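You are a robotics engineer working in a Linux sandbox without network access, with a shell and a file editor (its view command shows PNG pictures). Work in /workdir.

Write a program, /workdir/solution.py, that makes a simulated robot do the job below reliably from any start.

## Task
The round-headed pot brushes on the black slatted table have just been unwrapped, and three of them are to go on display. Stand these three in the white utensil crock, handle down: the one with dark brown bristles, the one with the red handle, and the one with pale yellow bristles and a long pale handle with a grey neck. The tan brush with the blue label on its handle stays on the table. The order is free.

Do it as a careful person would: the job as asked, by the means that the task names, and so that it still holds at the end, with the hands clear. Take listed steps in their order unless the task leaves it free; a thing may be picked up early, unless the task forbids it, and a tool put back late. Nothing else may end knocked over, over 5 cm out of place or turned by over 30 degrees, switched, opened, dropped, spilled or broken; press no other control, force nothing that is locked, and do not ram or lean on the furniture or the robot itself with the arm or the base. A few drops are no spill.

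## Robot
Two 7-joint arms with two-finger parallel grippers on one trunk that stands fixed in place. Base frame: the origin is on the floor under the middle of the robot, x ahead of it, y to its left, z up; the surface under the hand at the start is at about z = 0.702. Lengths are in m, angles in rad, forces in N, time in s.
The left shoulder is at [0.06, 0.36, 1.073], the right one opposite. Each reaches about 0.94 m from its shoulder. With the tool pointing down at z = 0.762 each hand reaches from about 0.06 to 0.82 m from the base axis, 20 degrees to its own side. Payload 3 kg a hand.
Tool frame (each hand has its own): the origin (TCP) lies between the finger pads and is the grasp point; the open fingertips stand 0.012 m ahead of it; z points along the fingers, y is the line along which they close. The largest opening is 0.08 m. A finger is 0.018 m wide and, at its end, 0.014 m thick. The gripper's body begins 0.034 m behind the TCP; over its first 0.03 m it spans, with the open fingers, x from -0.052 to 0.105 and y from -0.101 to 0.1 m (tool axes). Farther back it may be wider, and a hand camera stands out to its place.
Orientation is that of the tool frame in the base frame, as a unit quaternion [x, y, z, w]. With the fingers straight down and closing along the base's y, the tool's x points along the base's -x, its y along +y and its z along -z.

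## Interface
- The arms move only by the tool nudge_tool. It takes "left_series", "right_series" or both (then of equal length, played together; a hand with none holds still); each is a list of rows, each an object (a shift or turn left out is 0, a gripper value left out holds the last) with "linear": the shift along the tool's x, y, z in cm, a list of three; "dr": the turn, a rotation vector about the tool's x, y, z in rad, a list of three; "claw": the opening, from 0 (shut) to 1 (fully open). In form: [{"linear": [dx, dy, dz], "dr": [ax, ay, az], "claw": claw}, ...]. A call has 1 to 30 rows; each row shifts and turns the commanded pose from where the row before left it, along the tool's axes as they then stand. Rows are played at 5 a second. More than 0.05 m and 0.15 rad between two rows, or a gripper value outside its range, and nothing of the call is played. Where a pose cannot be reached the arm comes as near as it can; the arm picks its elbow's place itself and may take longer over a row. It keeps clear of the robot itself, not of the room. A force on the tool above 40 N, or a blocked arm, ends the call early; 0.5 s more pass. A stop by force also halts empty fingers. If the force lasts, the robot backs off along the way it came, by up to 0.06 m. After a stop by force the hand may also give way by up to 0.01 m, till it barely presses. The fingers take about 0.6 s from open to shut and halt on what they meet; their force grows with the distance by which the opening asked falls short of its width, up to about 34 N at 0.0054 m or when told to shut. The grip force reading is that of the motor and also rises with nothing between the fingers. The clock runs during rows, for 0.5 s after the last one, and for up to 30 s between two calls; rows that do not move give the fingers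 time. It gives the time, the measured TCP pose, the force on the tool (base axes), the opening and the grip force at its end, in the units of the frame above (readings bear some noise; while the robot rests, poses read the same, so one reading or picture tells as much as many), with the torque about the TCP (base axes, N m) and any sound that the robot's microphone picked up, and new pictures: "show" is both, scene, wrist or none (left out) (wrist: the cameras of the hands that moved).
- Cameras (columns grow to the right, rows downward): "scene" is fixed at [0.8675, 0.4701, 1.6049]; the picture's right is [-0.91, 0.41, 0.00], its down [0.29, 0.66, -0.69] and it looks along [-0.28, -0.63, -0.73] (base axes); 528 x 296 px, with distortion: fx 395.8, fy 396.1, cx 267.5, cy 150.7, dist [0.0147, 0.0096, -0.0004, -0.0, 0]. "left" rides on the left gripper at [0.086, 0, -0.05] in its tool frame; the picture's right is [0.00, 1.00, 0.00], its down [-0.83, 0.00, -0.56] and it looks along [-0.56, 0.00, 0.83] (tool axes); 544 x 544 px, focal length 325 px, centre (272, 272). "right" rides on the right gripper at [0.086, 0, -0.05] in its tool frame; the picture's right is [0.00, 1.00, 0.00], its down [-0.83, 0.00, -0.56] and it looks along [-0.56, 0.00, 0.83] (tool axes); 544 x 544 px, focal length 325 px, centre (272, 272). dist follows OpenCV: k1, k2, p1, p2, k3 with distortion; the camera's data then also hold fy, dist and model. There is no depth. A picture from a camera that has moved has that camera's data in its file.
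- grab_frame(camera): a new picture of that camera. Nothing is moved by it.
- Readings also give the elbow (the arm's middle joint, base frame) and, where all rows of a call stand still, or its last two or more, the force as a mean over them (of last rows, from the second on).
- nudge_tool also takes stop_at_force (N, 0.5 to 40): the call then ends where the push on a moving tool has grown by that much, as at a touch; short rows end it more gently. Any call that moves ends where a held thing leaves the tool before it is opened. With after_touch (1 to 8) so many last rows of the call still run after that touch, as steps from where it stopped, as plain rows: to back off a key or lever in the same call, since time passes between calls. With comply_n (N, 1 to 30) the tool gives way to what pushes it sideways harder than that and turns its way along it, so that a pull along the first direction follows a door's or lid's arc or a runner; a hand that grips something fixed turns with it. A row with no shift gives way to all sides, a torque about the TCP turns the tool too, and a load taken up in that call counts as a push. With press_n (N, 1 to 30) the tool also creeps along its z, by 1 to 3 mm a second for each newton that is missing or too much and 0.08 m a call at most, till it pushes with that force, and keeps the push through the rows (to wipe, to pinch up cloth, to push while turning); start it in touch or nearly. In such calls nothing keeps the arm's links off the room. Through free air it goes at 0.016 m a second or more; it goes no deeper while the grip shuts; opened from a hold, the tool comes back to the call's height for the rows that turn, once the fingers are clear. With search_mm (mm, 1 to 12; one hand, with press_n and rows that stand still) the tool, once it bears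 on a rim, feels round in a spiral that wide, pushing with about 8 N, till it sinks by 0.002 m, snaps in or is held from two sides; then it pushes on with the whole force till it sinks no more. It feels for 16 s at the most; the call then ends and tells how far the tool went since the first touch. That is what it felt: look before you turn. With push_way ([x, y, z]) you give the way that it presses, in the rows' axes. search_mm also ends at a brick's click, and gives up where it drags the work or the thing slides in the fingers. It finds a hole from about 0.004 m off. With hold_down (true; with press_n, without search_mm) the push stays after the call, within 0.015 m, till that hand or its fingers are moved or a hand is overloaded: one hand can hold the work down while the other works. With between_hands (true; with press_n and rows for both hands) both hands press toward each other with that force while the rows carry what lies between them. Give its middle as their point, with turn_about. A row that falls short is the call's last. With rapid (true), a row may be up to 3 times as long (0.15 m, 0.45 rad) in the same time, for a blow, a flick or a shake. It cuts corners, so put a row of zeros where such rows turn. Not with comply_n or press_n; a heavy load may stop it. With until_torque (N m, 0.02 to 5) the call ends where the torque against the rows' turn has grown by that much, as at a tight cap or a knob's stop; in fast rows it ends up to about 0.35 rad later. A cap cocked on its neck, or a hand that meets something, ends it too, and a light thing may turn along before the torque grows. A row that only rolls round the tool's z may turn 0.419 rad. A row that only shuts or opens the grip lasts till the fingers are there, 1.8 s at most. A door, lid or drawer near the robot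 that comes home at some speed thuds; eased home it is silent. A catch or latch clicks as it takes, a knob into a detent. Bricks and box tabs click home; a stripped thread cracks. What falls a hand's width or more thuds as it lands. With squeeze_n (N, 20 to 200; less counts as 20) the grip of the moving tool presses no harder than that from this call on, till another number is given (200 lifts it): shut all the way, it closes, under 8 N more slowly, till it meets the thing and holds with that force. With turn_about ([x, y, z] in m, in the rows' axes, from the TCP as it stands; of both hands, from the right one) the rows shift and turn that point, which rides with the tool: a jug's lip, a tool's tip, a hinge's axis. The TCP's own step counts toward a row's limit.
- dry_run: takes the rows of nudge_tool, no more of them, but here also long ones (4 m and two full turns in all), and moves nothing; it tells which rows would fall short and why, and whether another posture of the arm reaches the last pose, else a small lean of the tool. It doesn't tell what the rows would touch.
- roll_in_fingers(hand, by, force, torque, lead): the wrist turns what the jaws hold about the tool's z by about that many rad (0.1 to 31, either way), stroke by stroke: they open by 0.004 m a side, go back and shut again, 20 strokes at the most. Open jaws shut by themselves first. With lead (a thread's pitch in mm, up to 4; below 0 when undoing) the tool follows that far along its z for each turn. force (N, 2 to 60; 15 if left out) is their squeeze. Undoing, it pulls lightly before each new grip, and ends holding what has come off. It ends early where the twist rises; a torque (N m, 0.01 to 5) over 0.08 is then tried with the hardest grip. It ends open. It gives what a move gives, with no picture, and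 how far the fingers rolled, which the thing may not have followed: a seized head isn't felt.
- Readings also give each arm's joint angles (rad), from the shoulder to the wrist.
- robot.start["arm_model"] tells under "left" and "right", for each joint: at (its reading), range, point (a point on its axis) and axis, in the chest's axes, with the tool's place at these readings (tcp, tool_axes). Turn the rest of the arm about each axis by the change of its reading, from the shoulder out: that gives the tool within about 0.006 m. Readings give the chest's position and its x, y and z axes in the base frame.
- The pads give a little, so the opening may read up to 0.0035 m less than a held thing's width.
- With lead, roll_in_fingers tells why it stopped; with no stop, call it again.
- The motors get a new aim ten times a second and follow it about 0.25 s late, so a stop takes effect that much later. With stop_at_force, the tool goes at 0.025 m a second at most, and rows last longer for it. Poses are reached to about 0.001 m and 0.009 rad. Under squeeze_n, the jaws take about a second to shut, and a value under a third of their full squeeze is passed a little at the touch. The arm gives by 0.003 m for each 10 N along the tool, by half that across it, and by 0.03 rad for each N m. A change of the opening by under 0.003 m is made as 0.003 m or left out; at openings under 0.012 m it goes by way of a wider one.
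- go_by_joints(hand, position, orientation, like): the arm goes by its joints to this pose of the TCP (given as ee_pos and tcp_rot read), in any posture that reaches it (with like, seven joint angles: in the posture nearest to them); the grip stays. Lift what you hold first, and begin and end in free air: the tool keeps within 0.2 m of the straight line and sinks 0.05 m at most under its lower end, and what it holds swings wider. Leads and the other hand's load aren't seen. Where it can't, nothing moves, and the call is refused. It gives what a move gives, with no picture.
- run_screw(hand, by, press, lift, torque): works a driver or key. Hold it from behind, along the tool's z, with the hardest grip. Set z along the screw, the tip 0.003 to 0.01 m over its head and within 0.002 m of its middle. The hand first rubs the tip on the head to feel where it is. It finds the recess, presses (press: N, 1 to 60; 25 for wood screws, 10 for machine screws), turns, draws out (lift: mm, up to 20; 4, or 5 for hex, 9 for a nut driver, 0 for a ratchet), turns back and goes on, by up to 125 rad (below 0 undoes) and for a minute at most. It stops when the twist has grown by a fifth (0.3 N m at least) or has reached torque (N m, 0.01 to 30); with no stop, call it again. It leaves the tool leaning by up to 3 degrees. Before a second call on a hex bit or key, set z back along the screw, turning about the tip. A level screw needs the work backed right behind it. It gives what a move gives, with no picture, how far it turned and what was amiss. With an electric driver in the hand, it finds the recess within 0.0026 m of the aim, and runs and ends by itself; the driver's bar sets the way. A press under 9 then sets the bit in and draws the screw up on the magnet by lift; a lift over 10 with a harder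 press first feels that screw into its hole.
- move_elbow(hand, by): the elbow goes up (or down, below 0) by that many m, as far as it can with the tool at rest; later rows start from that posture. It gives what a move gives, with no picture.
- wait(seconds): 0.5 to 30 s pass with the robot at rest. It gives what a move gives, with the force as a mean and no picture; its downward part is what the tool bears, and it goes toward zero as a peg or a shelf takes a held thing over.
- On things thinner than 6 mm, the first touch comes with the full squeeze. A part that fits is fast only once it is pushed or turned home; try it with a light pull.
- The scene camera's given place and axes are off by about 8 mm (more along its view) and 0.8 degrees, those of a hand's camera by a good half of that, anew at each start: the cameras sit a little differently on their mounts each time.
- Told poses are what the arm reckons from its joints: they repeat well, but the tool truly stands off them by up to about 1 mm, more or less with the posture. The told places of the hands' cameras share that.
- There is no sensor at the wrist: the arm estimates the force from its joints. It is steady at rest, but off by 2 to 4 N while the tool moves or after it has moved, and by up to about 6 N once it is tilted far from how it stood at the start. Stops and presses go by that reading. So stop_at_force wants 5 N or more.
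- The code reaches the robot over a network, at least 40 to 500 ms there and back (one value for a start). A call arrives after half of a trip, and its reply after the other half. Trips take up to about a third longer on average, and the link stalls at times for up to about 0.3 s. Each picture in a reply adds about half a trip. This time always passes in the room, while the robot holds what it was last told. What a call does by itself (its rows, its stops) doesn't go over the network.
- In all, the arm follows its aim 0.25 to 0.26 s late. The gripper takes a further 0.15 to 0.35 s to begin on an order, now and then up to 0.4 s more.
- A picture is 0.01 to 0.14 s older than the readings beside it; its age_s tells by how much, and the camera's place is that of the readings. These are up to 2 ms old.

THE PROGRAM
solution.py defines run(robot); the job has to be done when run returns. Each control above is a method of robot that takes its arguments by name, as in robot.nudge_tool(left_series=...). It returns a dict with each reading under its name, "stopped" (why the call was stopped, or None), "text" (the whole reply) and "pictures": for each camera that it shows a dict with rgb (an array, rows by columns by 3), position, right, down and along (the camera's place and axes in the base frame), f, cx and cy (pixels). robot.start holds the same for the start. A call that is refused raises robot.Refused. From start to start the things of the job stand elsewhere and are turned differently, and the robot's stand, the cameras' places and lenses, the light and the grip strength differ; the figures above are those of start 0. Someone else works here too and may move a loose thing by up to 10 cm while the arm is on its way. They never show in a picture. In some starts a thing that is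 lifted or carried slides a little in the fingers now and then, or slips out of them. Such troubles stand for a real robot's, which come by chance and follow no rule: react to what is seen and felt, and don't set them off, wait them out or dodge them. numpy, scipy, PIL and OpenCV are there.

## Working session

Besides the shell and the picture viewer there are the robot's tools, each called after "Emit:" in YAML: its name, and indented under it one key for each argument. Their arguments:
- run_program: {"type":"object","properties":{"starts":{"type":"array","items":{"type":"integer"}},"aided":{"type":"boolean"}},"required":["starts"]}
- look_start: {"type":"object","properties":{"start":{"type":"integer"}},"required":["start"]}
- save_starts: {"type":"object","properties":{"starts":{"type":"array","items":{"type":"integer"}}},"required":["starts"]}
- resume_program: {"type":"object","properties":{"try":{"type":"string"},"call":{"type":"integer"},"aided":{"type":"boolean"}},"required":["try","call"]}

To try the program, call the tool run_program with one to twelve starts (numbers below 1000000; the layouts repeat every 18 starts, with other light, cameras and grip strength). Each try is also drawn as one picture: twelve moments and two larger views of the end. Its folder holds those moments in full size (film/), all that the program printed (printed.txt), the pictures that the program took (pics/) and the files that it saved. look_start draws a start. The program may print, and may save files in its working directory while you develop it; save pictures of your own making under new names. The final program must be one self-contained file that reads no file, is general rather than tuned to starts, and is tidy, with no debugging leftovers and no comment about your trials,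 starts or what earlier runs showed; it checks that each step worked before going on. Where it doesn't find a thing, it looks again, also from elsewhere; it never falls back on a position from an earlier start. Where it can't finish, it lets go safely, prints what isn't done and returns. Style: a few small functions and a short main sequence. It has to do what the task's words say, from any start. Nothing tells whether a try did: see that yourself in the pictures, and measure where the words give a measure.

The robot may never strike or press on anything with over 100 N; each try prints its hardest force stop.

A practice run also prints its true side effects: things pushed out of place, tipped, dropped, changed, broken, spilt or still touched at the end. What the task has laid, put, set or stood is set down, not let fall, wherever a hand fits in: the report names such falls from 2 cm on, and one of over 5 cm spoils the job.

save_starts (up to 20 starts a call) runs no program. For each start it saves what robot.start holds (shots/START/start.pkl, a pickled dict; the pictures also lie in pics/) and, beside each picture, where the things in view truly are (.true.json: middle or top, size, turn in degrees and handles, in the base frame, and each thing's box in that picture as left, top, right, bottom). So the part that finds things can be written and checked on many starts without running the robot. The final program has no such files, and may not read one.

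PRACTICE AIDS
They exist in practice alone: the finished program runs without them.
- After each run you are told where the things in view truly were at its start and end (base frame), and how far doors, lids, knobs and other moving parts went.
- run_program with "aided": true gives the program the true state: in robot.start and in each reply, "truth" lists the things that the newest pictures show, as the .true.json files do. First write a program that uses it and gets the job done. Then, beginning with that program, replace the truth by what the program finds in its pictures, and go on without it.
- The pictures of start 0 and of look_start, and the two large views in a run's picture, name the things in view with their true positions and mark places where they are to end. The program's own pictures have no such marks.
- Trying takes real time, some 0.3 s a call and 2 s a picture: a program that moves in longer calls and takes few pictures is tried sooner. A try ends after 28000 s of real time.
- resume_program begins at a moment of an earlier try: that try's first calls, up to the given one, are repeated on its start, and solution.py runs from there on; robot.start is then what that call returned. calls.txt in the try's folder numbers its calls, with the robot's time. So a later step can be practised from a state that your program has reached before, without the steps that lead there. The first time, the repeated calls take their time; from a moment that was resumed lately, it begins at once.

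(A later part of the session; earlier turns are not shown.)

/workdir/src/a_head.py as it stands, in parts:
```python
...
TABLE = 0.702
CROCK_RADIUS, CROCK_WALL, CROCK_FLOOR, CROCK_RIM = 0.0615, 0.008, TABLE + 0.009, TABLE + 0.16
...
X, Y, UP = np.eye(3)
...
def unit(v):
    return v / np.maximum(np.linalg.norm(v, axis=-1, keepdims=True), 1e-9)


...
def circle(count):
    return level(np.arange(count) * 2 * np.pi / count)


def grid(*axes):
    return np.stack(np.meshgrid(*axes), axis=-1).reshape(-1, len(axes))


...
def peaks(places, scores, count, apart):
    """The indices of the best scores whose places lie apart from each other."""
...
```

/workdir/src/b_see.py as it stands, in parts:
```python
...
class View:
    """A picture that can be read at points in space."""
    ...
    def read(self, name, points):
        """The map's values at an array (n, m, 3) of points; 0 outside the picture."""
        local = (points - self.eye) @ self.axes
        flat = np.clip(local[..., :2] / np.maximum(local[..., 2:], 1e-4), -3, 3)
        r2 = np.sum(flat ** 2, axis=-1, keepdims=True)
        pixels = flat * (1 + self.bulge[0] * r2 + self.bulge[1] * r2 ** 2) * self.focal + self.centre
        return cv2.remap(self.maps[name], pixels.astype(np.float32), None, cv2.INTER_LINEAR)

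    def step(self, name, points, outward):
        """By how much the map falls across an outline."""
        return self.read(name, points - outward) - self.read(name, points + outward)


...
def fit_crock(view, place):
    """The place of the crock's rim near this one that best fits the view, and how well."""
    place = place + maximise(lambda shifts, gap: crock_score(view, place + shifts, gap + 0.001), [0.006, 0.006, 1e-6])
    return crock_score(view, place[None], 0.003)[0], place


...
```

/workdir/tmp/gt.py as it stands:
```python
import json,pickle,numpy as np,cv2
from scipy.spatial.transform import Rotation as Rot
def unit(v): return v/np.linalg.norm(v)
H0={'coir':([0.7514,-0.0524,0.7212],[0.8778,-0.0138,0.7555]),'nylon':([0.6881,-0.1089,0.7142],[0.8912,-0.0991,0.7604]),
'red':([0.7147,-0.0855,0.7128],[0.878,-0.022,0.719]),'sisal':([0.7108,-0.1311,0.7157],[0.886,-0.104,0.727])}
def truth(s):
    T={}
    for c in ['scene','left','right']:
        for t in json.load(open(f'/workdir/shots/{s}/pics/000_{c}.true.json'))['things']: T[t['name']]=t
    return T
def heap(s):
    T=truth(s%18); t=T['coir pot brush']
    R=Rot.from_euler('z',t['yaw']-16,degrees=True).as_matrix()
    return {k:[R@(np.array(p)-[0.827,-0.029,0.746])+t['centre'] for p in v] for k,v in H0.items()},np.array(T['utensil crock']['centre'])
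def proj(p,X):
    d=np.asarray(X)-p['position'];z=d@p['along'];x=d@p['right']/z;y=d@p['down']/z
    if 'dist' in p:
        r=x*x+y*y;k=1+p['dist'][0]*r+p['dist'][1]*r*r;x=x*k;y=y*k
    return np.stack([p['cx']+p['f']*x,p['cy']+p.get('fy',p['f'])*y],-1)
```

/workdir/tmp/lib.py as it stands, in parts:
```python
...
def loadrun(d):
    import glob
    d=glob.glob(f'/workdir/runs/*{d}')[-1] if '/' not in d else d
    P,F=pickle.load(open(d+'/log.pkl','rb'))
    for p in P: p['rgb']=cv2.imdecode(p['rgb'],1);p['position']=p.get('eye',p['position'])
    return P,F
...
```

```bash
cd /workdir && cat > tmp/t6.py <<'EOF'
from lib import *
import glob
def score2(view, places, gap):
    place, radial = places[:, None], circle(36)
    rim = view.read("light", place + (CROCK_RADIUS - CROCK_WALL / 2) * radial)
    bright = sum(np.tanh((rim - view.read("light", place + radius * radial)) / 0.3)
                 for radius in (CROCK_RADIUS + gap, CROCK_RADIUS - CROCK_WALL - gap))
    middle = place - np.linspace(0, CROCK_RIM - TABLE, 6)[:, None] * UP
    side = unit(np.cross(UP, middle - view.eye))
    far = unit((place - view.eye) * [1, 1, 0])
    arc = unit(far + np.linspace(-1.5, 1.5, 7)[:, None] * side[:, :1])
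    outline = [view.step("white", centre + way * CROCK_RADIUS, way * 2 * gap)
               for centre, way in ((middle, side), (middle, -side), (place, arc), (middle[:, -1:], -arc))]
    white, hidden = (view.read(name, place + (CROCK_RADIUS - 0.006) * radial) for name in ("white", "bristles"))
    shown = np.maximum(1 - hidden.mean(axis=1), 0.5)
    return (0.25 * (bright * white).mean(axis=1) + 0.5 * np.hstack(outline).mean(axis=1) * white.mean(axis=1) / shown) / shown
old=crock_score
for d in ('005_start180','005_start181','005_start182'):
    P,F=loadrun(d);done=set()
    for tag,n,vs,pose in F:
        if tag!='crock' or vs[0] in done: continue
        i=vs[0];done.add(i);p=P[i];v=View(p);v.maps['bristles']=np.maximum.reduce([v.maps[k] for k in ('brown','yellow','olive')])
        t=next((t for t in p['truth'] if t['name'].startswith('utensil')),None)
        if t is None: continue
        c=np.r_[t['centre'][:2],CROCK_RIM];o=f'{d[-3:]} {i:2d} {p["cam"]:5s} eye {v.eye-c}'
        for f in (old,score2):
            crock_score=f;q,pl=fit_crock(v,c)
            G=grid(np.arange(0.1, 1.1, 0.008), np.arange(-0.9, 0.9, 0.008), [CROCK_RIM]);s=f(v,G,0.006);D=np.linalg.norm(G-c,axis=1)
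            fp=[max(fit_crock(v,G[m][j])[0] for j in peaks(G[m],s[m],2,.02)) for m in (D>.13,(D>.035)&(D<.13))]
            o+=f' | q {q:.2f} err {np.round(1000*(pl-c)[:2])} far {fp[0]:.2f} near {fp[1]:.2f}'
        print(o)
EOF
python3 tmp/t6.py
```

```text
180  0 scene eye [0.649 0.041 0.76 ] | q 0.50 err [  3. -11.] far 0.19 near 0.50 | q 0.50 err [  3. -11.] far 0.18 near 0.11
180  1 left  eye [-0.132 -0.01   0.318] | q 0.58 err [-2.  1.] far 0.19 near 0.58 | q 0.59 err [-2.  1.] far 0.19 near 0.58
180  9 left  eye [-0.073 -0.179  0.318] | q 0.59 err [-2.  1.] far 0.21 near 0.14 | q 0.60 err [-2.  1.] far 0.21 near 0.16
180 10 left  eye [-0.049 -0.079  0.258] | q 0.38 err [-3. -0.] far 0.13 near 0.13 | q 0.38 err [-3. -0.] far 0.13 near 0.13
180 11 left  eye [-0.052 -0.077  0.203] | q 0.24 err [-3. -0.] far 0.16 near 0.17 | q 0.24 err [-3. -0.] far 0.16 near 0.17
180 12 left  eye [-0.138  0.001  0.318] | q 0.66 err [-2.  1.] far 0.19 near 0.08 | q 0.66 err [-2.  1.] far 0.18 near 0.10
180 13 left  eye [-0.137  0.003  0.318] | q 0.63 err [-2.  1.] far 0.20 near 0.10 | q 0.63 err [-2.  1.] far 0.19 near 0.10
180 21 left  eye [-0.096 -0.187  0.374] | q 0.57 err [-2.  1.] far 0.22 near 0.17 | q 0.57 err [-2.  1.] far 0.22 near 0.17
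180 22 left  eye [-0.118  0.002  0.375] | q 0.58 err [-2.  0.] far 0.19 near 0.12 | q 0.58 err [-2.  0.] far 0.13 near 0.12
180 23 left  eye [-0.113 -0.006  0.294] | q 0.55 err [-2.  0.] far 0.14 near 0.14 | q 0.55 err [-2.  0.] far 0.07 near 0.14
180 24 left  eye [-0.137  0.002  0.318] | q 0.40 err [-1. -2.] far 0.18 near 0.12 | q 0.40 err [-1. -2.] far 0.18 near 0.06
180 25 left  eye [-0.136 -0.     0.318] | q 0.41 err [-1. -3.] far 0.17 near 0.12 | q 0.41 err [-1. -3.] far 0.17 near 0.06
180 33 left  eye [-0.135 -0.002  0.318] | q 0.40 err [-0. -3.] far 0.17 near 0.05 | q 0.40 err [-0. -3.] far 0.17 near 0.05
180 35 left  eye [-0.135 -0.002  0.318] | q 0.39 err [-1. -0.] far 0.19 near 0.06 | q 0.43 err [-0. -3.] far 0.19 near 0.06
180 37 left  eye [-0.137  0.     0.318] | q 0.42 err [-0. -3.] far 0.15 near 0.12 | q 0.41 err [-0. -3.] far 0.18 near 0.06
180 39 left  eye [-0.135 -0.002  0.318] | q 0.40 err [ 0. -3.] far 0.17 near 0.11 | q 0.40 err [ 0. -3.] far 0.17 near 0.04
180 41 left  eye [-0.135 -0.003  0.318] | q 0.38 err [-0. -2.] far 0.19 near 0.07 | q 0.38 err [-0. -2.] far 0.19 near 0.06
181  0 scene eye [0.922 0.163 0.588] | q 0.33 err [ 15. -14.] far 0.20 near 0.08 | q 0.33 err [ 15. -14.] far 0.20 near 0.08
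181  1 left  eye [-0.108  0.039  0.317] | q 0.61 err [-1. -1.] far 0.24 near 0.60 | q 0.61 err [-1. -1.] far 0.24 near 0.09
181  9 left  eye [-0.179  0.081  0.317] | q 0.66 err [-1.  1.] far 0.23 near 0.14 | q 0.66 err [-1.  1.] far 0.23 near 0.66
181 10 left  eye [0.018 0.089 0.26 ] | q 0.42 err [-2. -0.] far 0.16 near 0.10 | q 0.42 err [-2.  0.] far 0.09 near 0.06
181 11 left  eye [0.011 0.087 0.202] | q 0.35 err [-3.  0.] far 0.16 near 0.12 | q 0.35 err [-3.  0.] far 0.09 near 0.13
181 12 left  eye [-0.136  0.003  0.317] | q 0.51 err [-0.  0.] far 0.25 near 0.12 | q 0.51 err [-0.  0.] far 0.26 near 0.12
181 13 left  eye [-0.134  0.003  0.317] | q 0.54 err [-1.  0.] far 0.24 near 0.08 | q 0.54 err [-1.  0.] far 0.24 near 0.08
181 21 left  eye [-0.135  0.003  0.316] | q 0.52 err [-0.  0.] far 0.23 near 0.10 | q 0.52 err [0. 0.] far 0.23 near 0.08
181 28 left  eye [-0.199  0.073  0.372] | q 0.55 err [-0.  1.] far 0.20 near 0.07 | q 0.55 err [-0.  1.] far 0.23 near 0.07
181 29 left  eye [-0.074  0.085  0.373] | q 0.56 err [-1. -0.] far 0.29 near 0.12 | q 0.56 err [-1. -0.] far 0.10 near 0.10
181 30 left  eye [-0.065  0.083  0.292] | q 0.51 err [-1.  0.] far 0.17 near 0.13 | q 0.51 err [-1.  0.] far 0.13 near 0.13
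181 31 left  eye [-0.134  0.003  0.317] | q 0.37 err [1. 1.] far 0.23 near 0.08 | q 0.37 err [1. 1.] far 0.23 near 0.37
181 32 left  eye [-0.133  0.004  0.317] | q 0.34 err [2. 2.] far 0.23 near 0.06 | q 0.34 err [2. 2.] far 0.23 near 0.34
181 40 left  eye [-0.221  0.063  0.433] | q 0.37 err [1. 2.] far 0.20 near 0.11 | q 0.37 err [1. 2.] far 0.17 near 0.11
181 41 left  eye [-0.114  0.035  0.441] | q 0.38 err [1. 1.] far 0.20 near 0.09 | q 0.38 err [1. 1.] far 0.20 near 0.09
181 42 left  eye [-0.104  0.018  0.266] | q 0.15 err [5. 1.] far 0.22 near 0.10 | q 0.15 err [5. 1.] far 0.22 near 0.06
181 43 left  eye [-0.224  0.063  0.438] | q 0.34 err [1. 2.] far 0.21 near 0.34 | q 0.34 err [1. 2.] far 0.17 near 0.10
181 44 left  eye [-0.103  0.056  0.448] | q 0.39 err [2. 1.] far 0.19 near 0.10 | q 0.39 err [2. 1.] far 0.11 near 0.08
181 45 left  eye [-0.132  0.004  0.317] | q 0.19 err [-1.  1.] far 0.24 near 0.10 | q 0.19 err [-1.  1.] far 0.24 near 0.11
181 46 scene eye [0.922 0.163 0.588] | q 0.25 err [ 16. -14.] far 0.20 near 0.11 | q 0.25 err [ 16. -14.] far 0.20 near 0.11
181 47 left  eye [-0.106  0.039  0.317] | q 0.21 err [-0.  0.] far 0.26 near 0.08 | q 0.21 err [-0.  0.] far 0.26 near 0.07
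181 48 left  eye [-0.13   0.137  0.317] | q 0.30 err [-0.  1.] far 0.18 near 0.13 | q 0.30 err [-0.  1.] far 0.16 near 0.10
182  0 scene eye [ 0.378 -0.231  0.574] | q 0.51 err [-9.  4.] far 0.26 near 0.15 | q 0.51 err [-9.  4.] far 0.26 near 0.15
182  1 right eye [-0.141  0.002  0.315] | q 0.69 err [-1. -2.] far 0.21 near 0.11 | q 0.69 err [-1. -2.] far 0.13 near 0.08
182  7 right eye [-0.133 -0.002  0.317] | q 0.66 err [-1. -2.] far 0.19 near 0.08 | q 0.66 err [-1. -2.] far 0.10 near 0.08
182 12 right eye [-0.133 -0.003  0.316] | q 0.67 err [-1. -3.] far 0.21 near 0.07 | q 0.67 err [-1. -3.] far 0.13 near 0.07
182 19 right eye [-0.07   0.176  0.316] | q 0.80 err [-3. -0.] far 0.16 near 0.14 | q 0.80 err [-3. -0.] far 0.12 near 0.13
182 20 right eye [-0.016 -0.084  0.263] | q 0.49 err [ 1. -5.] far 0.17 near 0.16 | q 0.49 err [ 1. -5.] far 0.16 near 0.10
182 21 right eye [-0.016 -0.088  0.206] | q 0.34 err [ 2. -5.] far 0.19 near 0.10 | q 0.34 err [ 2. -5.] far 0.17 near 0.10
182 22 right eye [-0.13  -0.005  0.316] | q 0.65 err [-1. -2.] far 0.21 near 0.10 | q 0.65 err [-1. -2.] far 0.12 near 0.10
182 23 right eye [-0.132 -0.003  0.316] | q 0.69 err [-1. -3.] far 0.21 near 0.10 | q 0.69 err [-1. -3.] far 0.12 near 0.09
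182 26 right eye [-0.133 -0.005  0.316] | q 0.69 err [-2. -3.] far 0.21 near 0.10 | q 0.69 err [-2. -3.] far 0.13 near 0.10
182 28 right eye [-0.133 -0.005  0.316] | q 0.66 err [-1. -3.] far 0.23 near 0.13 | q 0.66 err [-1. -3.] far 0.10 near 0.11
182 30 right eye [-0.133 -0.003  0.315] | q 0.67 err [-2. -3.] far 0.22 near 0.10 | q 0.68 err [-2. -3.] far 0.12 near 0.10
182 36 right eye [-0.134 -0.005  0.316] | q 0.66 err [-1. -3.] far 0.23 near 0.08 | q 0.66 err [-1. -3.] far 0.12 near 0.09
182 41 right eye [-0.133 -0.003  0.316] | q 0.68 err [-1. -3.] far 0.23 near 0.11 | q 0.68 err [-1. -3.] far 0.11 near 0.11
182 46 right eye [-0.135  0.001  0.315] | q 0.69 err [-1. -2.] far 0.22 near 0.08 | q 0.69 err [-1. -2.] far 0.12 near 0.08
182 48 right eye [-0.133 -0.004  0.316] | q 0.72 err [-1. -3.] far 0.19 near 0.11 | q 0.72 err [-1. -3.] far 0.13 near 0.08
182 50 right eye [-0.134 -0.004  0.316] | q 0.70 err [-1. -3.] far 0.20 near 0.11 | q 0.70 err [-1. -3.] far 0.09 near 0.10
182 52 right eye [-0.133 -0.004  0.315] | q 0.71 err [-1. -3.] far 0.22 near 0.10 | q 0.71 err [-1. -3.] far 0.14 near 0.07
182 57 right eye [-0.133 -0.004  0.316] | q 0.74 err [-1. -3.] far 0.19 near 0.09 | q 0.74 err [-1. -3.] far 0.10 near 0.07
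182 62 right eye [-0.133 -0.004  0.316] | q 0.67 err [-1. -3.] far 0.22 near 0.10 | q 0.67 err [-1. -3.] far 0.13 near 0.09
```

```bash
cd /workdir && sed -i 's/^from lib import \*/from lib import *\nimport lib/; s/crock_score=f;/lib.crock_score=f;/; s/(D>.035)&(D<.13)/(D>.06)\&(D<.13)/' tmp/t6.py && python3 tmp/t6.py | awk 'NR<50' | cut -c1-170
```

```text
180  0 scene eye [0.649 0.041 0.76 ] | q 0.50 err [  3. -11.] far 0.19 near 0.11 | q 0.50 err [  3. -11.] far 0.18 near 0.11
180  1 left  eye [-0.132 -0.01   0.318] | q 0.58 err [-2.  1.] far 0.19 near 0.08 | q 0.58 err [-2.  1.] far 0.31 near 0.11
180  9 left  eye [-0.073 -0.179  0.318] | q 0.59 err [-2.  1.] far 0.21 near 0.14 | q 0.59 err [-2.  1.] far 0.23 near 0.17
180 10 left  eye [-0.049 -0.079  0.258] | q 0.38 err [-3. -0.] far 0.13 near 0.13 | q 0.47 err [-3. -0.] far 0.20 near 0.19
180 11 left  eye [-0.052 -0.077  0.203] | q 0.24 err [-3. -0.] far 0.16 near 0.17 | q 0.38 err [-2. -1.] far 0.17 near 0.22
180 12 left  eye [-0.138  0.001  0.318] | q 0.66 err [-2.  1.] far 0.19 near 0.08 | q 0.60 err [-4.  2.] far 0.30 near 0.12
180 13 left  eye [-0.137  0.003  0.318] | q 0.63 err [-2.  1.] far 0.20 near 0.10 | q 0.63 err [-2.  1.] far 0.28 near 0.12
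180 21 left  eye [-0.096 -0.187  0.374] | q 0.57 err [-2.  1.] far 0.22 near 0.17 | q 0.56 err [-2.  1.] far 0.23 near 0.21
180 22 left  eye [-0.118  0.002  0.375] | q 0.58 err [-2.  0.] far 0.19 near 0.12 | q 0.60 err [-2.  0.] far 0.44 near 0.18
180 23 left  eye [-0.113 -0.006  0.294] | q 0.55 err [-2.  0.] far 0.14 near 0.14 | q 0.56 err [-2.  0.] far 0.29 near 0.26
180 24 left  eye [-0.137  0.002  0.318] | q 0.40 err [-1. -2.] far 0.18 near 0.12 | q 0.54 err [-5. -3.] far 0.27 near 0.13
180 25 left  eye [-0.136 -0.     0.318] | q 0.41 err [-1. -3.] far 0.17 near 0.12 | q 0.57 err [ 1. -3.] far 0.27 near 0.13
180 33 left  eye [-0.135 -0.002  0.318] | q 0.40 err [-0. -3.] far 0.17 near 0.05 | q 0.55 err [-2.  0.] far 0.29 near 0.13
180 35 left  eye [-0.135 -0.002  0.318] | q 0.39 err [-1. -0.] far 0.19 near 0.06 | q 0.53 err [-2.  1.] far 0.28 near 0.12
180 37 left  eye [-0.137  0.     0.318] | q 0.42 err [-0. -3.] far 0.15 near 0.12 | q 0.57 err [-4. -3.] far 0.27 near 0.13
180 39 left  eye [-0.135 -0.002  0.318] | q 0.40 err [ 0. -3.] far 0.17 near 0.11 | q 0.58 err [-3. -4.] far 0.28 near 0.12
180 41 left  eye [-0.135 -0.003  0.318] | q 0.38 err [-0. -2.] far 0.19 near 0.07 | q 0.57 err [-2.  0.] far 0.30 near 0.13
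181  0 scene eye [0.922 0.163 0.588] | q 0.33 err [ 15. -14.] far 0.20 near 0.08 | q 0.33 err [ 15. -14.] far 0.24 near 0.11
181  1 left  eye [-0.108  0.039  0.317] | q 0.61 err [-1. -1.] far 0.24 near 0.09 | q 0.61 err [-1. -1.] far 0.26 near 0.14
181  9 left  eye [-0.179  0.081  0.317] | q 0.66 err [-1.  1.] far 0.23 near 0.14 | q 0.66 err [-1.  1.] far 0.27 near 0.20
181 10 left  eye [0.018 0.089 0.26 ] | q 0.42 err [-2. -0.] far 0.16 near 0.11 | q 0.60 err [-3.  0.] far 0.29 near 0.30
181 11 left  eye [0.011 0.087 0.202] | q 0.35 err [-3.  0.] far 0.16 near 0.12 | q 0.54 err [-3.  0.] far 0.27 near 0.33
181 12 left  eye [-0.136  0.003  0.317] | q 0.51 err [-0.  0.] far 0.25 near 0.12 | q 0.58 err [-2. -0.] far 0.25 near 0.20
181 13 left  eye [-0.134  0.003  0.317] | q 0.54 err [-1.  0.] far 0.24 near 0.08 | q 0.56 err [-2. -0.] far 0.27 near 0.15
181 21 left  eye [-0.135  0.003  0.316] | q 0.52 err [-0.  0.] far 0.23 near 0.10 | q 0.57 err [-2. -1.] far 0.27 near 0.15
181 28 left  eye [-0.199  0.073  0.372] | q 0.55 err [-0.  1.] far 0.20 near 0.07 | q 0.65 err [-2.  0.] far 0.30 near 0.25
181 29 left  eye [-0.074  0.085  0.373] | q 0.56 err [-1. -0.] far 0.29 near 0.12 | q 0.57 err [-0. -0.] far 0.33 near 0.20
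181 30 left  eye [-0.065  0.083  0.292] | q 0.51 err [-1.  0.] far 0.17 near 0.13 | q 0.50 err [-2.  1.] far 0.41 near 0.27
181 31 left  eye [-0.134  0.003  0.317] | q 0.37 err [1. 1.] far 0.23 near 0.08 | q 0.61 err [-2. -0.] far 0.25 near 0.17
181 32 left  eye [-0.133  0.004  0.317] | q 0.34 err [2. 2.] far 0.23 near 0.06 | q 0.66 err [-1.  0.] far 0.27 near 0.16
181 40 left  eye [-0.221  0.063  0.433] | q 0.37 err [1. 2.] far 0.20 near 0.07 | q 0.64 err [0. 2.] far 0.39 near 0.19
181 41 left  eye [-0.114  0.035  0.441] | q 0.38 err [1. 1.] far 0.20 near 0.09 | q 0.59 err [1. 0.] far 0.28 near 0.24
181 42 left  eye [-0.104  0.018  0.266] | q 0.15 err [5. 1.] far 0.22 near 0.10 | q 0.40 err [-1.  1.] far 0.24 near 0.16
181 43 left  eye [-0.224  0.063  0.438] | q 0.34 err [1. 2.] far 0.21 near 0.09 | q 0.59 err [1. 2.] far 0.40 near 0.18
181 44 left  eye [-0.103  0.056  0.448] | q 0.39 err [2. 1.] far 0.19 near 0.10 | q 0.58 err [2. 1.] far 0.29 near 0.22
181 45 left  eye [-0.132  0.004  0.317] | q 0.19 err [-1.  1.] far 0.24 near 0.10 | q 0.56 err [-1.  2.] far 0.28 near 0.21
181 46 scene eye [0.922 0.163 0.588] | q 0.25 err [ 16. -14.] far 0.20 near 0.11 | q 0.35 err [ 16. -14.] far 0.23 near 0.12
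181 47 left  eye [-0.106  0.039  0.317] | q 0.21 err [-0.  0.] far 0.26 near 0.08 | q 0.53 err [0. 3.] far 0.26 near 0.21
181 48 left  eye [-0.13   0.137  0.317] | q 0.30 err [-0.  1.] far 0.18 near 0.13 | q 0.72 err [-1.  0.] far 0.29 near 0.18
182  0 scene eye [ 0.378 -0.231  0.574] | q 0.51 err [-9.  4.] far 0.26 near 0.13 | q 0.51 err [-9.  4.] far 0.26 near 0.14
182  1 right eye [-0.141  0.002  0.315] | q 0.69 err [-1. -2.] far 0.21 near 0.11 | q 0.69 err [-1. -2.] far 0.32 near 0.15
182  7 right eye [-0.133 -0.002  0.317] | q 0.66 err [-1. -2.] far 0.19 near 0.08 | q 0.66 err [-1. -2.] far 0.32 near 0.11
182 12 right eye [-0.133 -0.003  0.316] | q 0.67 err [-1. -3.] far 0.21 near 0.07 | q 0.67 err [-1. -3.] far 0.33 near 0.12
182 19 right eye [-0.07   0.176  0.316] | q 0.80 err [-3. -0.] far 0.16 near 0.14 | q 0.80 err [-3. -0.] far 0.20 near 0.21
182 20 right eye [-0.016 -0.084  0.263] | q 0.49 err [ 1. -5.] far 0.17 near 0.16 | q 0.62 err [ 1. -5.] far 0.39 near 0.22
182 21 right eye [-0.016 -0.088  0.206] | q 0.34 err [ 2. -5.] far 0.19 near 0.10 | q 0.58 err [ 2. -5.] far 0.30 near 0.23
182 22 right eye [-0.13  -0.005  0.316] | q 0.65 err [-1. -2.] far 0.21 near 0.10 | q 0.62 err [-1. -3.] far 0.36 near 0.14
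182 23 right eye [-0.132 -0.003  0.316] | q 0.69 err [-1. -3.] far 0.21 near 0.10 | q 0.67 err [-1. -3.] far 0.32 near 0.16
182 26 right eye [-0.133 -0.005  0.316] | q 0.69 err [-2. -3.] far 0.21 near 0.10 | q 0.69 err [-2. -3.] far 0.25 near 0.14
```

```bash
cd /workdir && cp -r src tmp/src_v2 && grep -n -B2 -A3 "slipped" runs/005_start181/log.txt | cut -c1-260 | head -30; grep -rn -i "left the\|leaves\|slip" runs/005_start181/calls.txt | head; ls runs/005_start181; tail -5 runs/005_start181/calls.txt | cut -c1-300
```

```text
271-    crock q 0.39 [ 0.382 -0.283  0.862] ERR [2. 1.]
272-157 nudge l t312 [ 0.367 -0.227  1.088] w 0.0 F [0.1, -1.8, 0.7] q [1.06 0.28 0.   1.69 0.09 1.07 1.36]  STOP stopped in row 5 (left hand): the held thing left the tool; the commanded pose is now the  
273:!! SETBACK in lower_into_crock it slipped out of the fingers
274-== clear_hands
275-158 nudge l t313 [ 0.367 -0.227  1.088] w 0.0359 F [1.7, -2.0, 0.7] q [1.06 0.28 0.   1.69 0.09 1.07 1.36]   
276-159 nudge l t314 [ 0.369 -0.213  1.187] w 0.0359 F [0.5, -2.5, 0.0] q [1.04 0.22 0.01 1.52 0.08 1.3  1.37]   
calls.txt
film
film.png
log.pkl
log.txt
pics
printed.txt
solution.py
166 327.9 s go_by_joints
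167 328.0 s grab_frame
168 330.5 s nudge_tool
169 331.7 s nudge_tool
170 335.5 s go_by_joints
```

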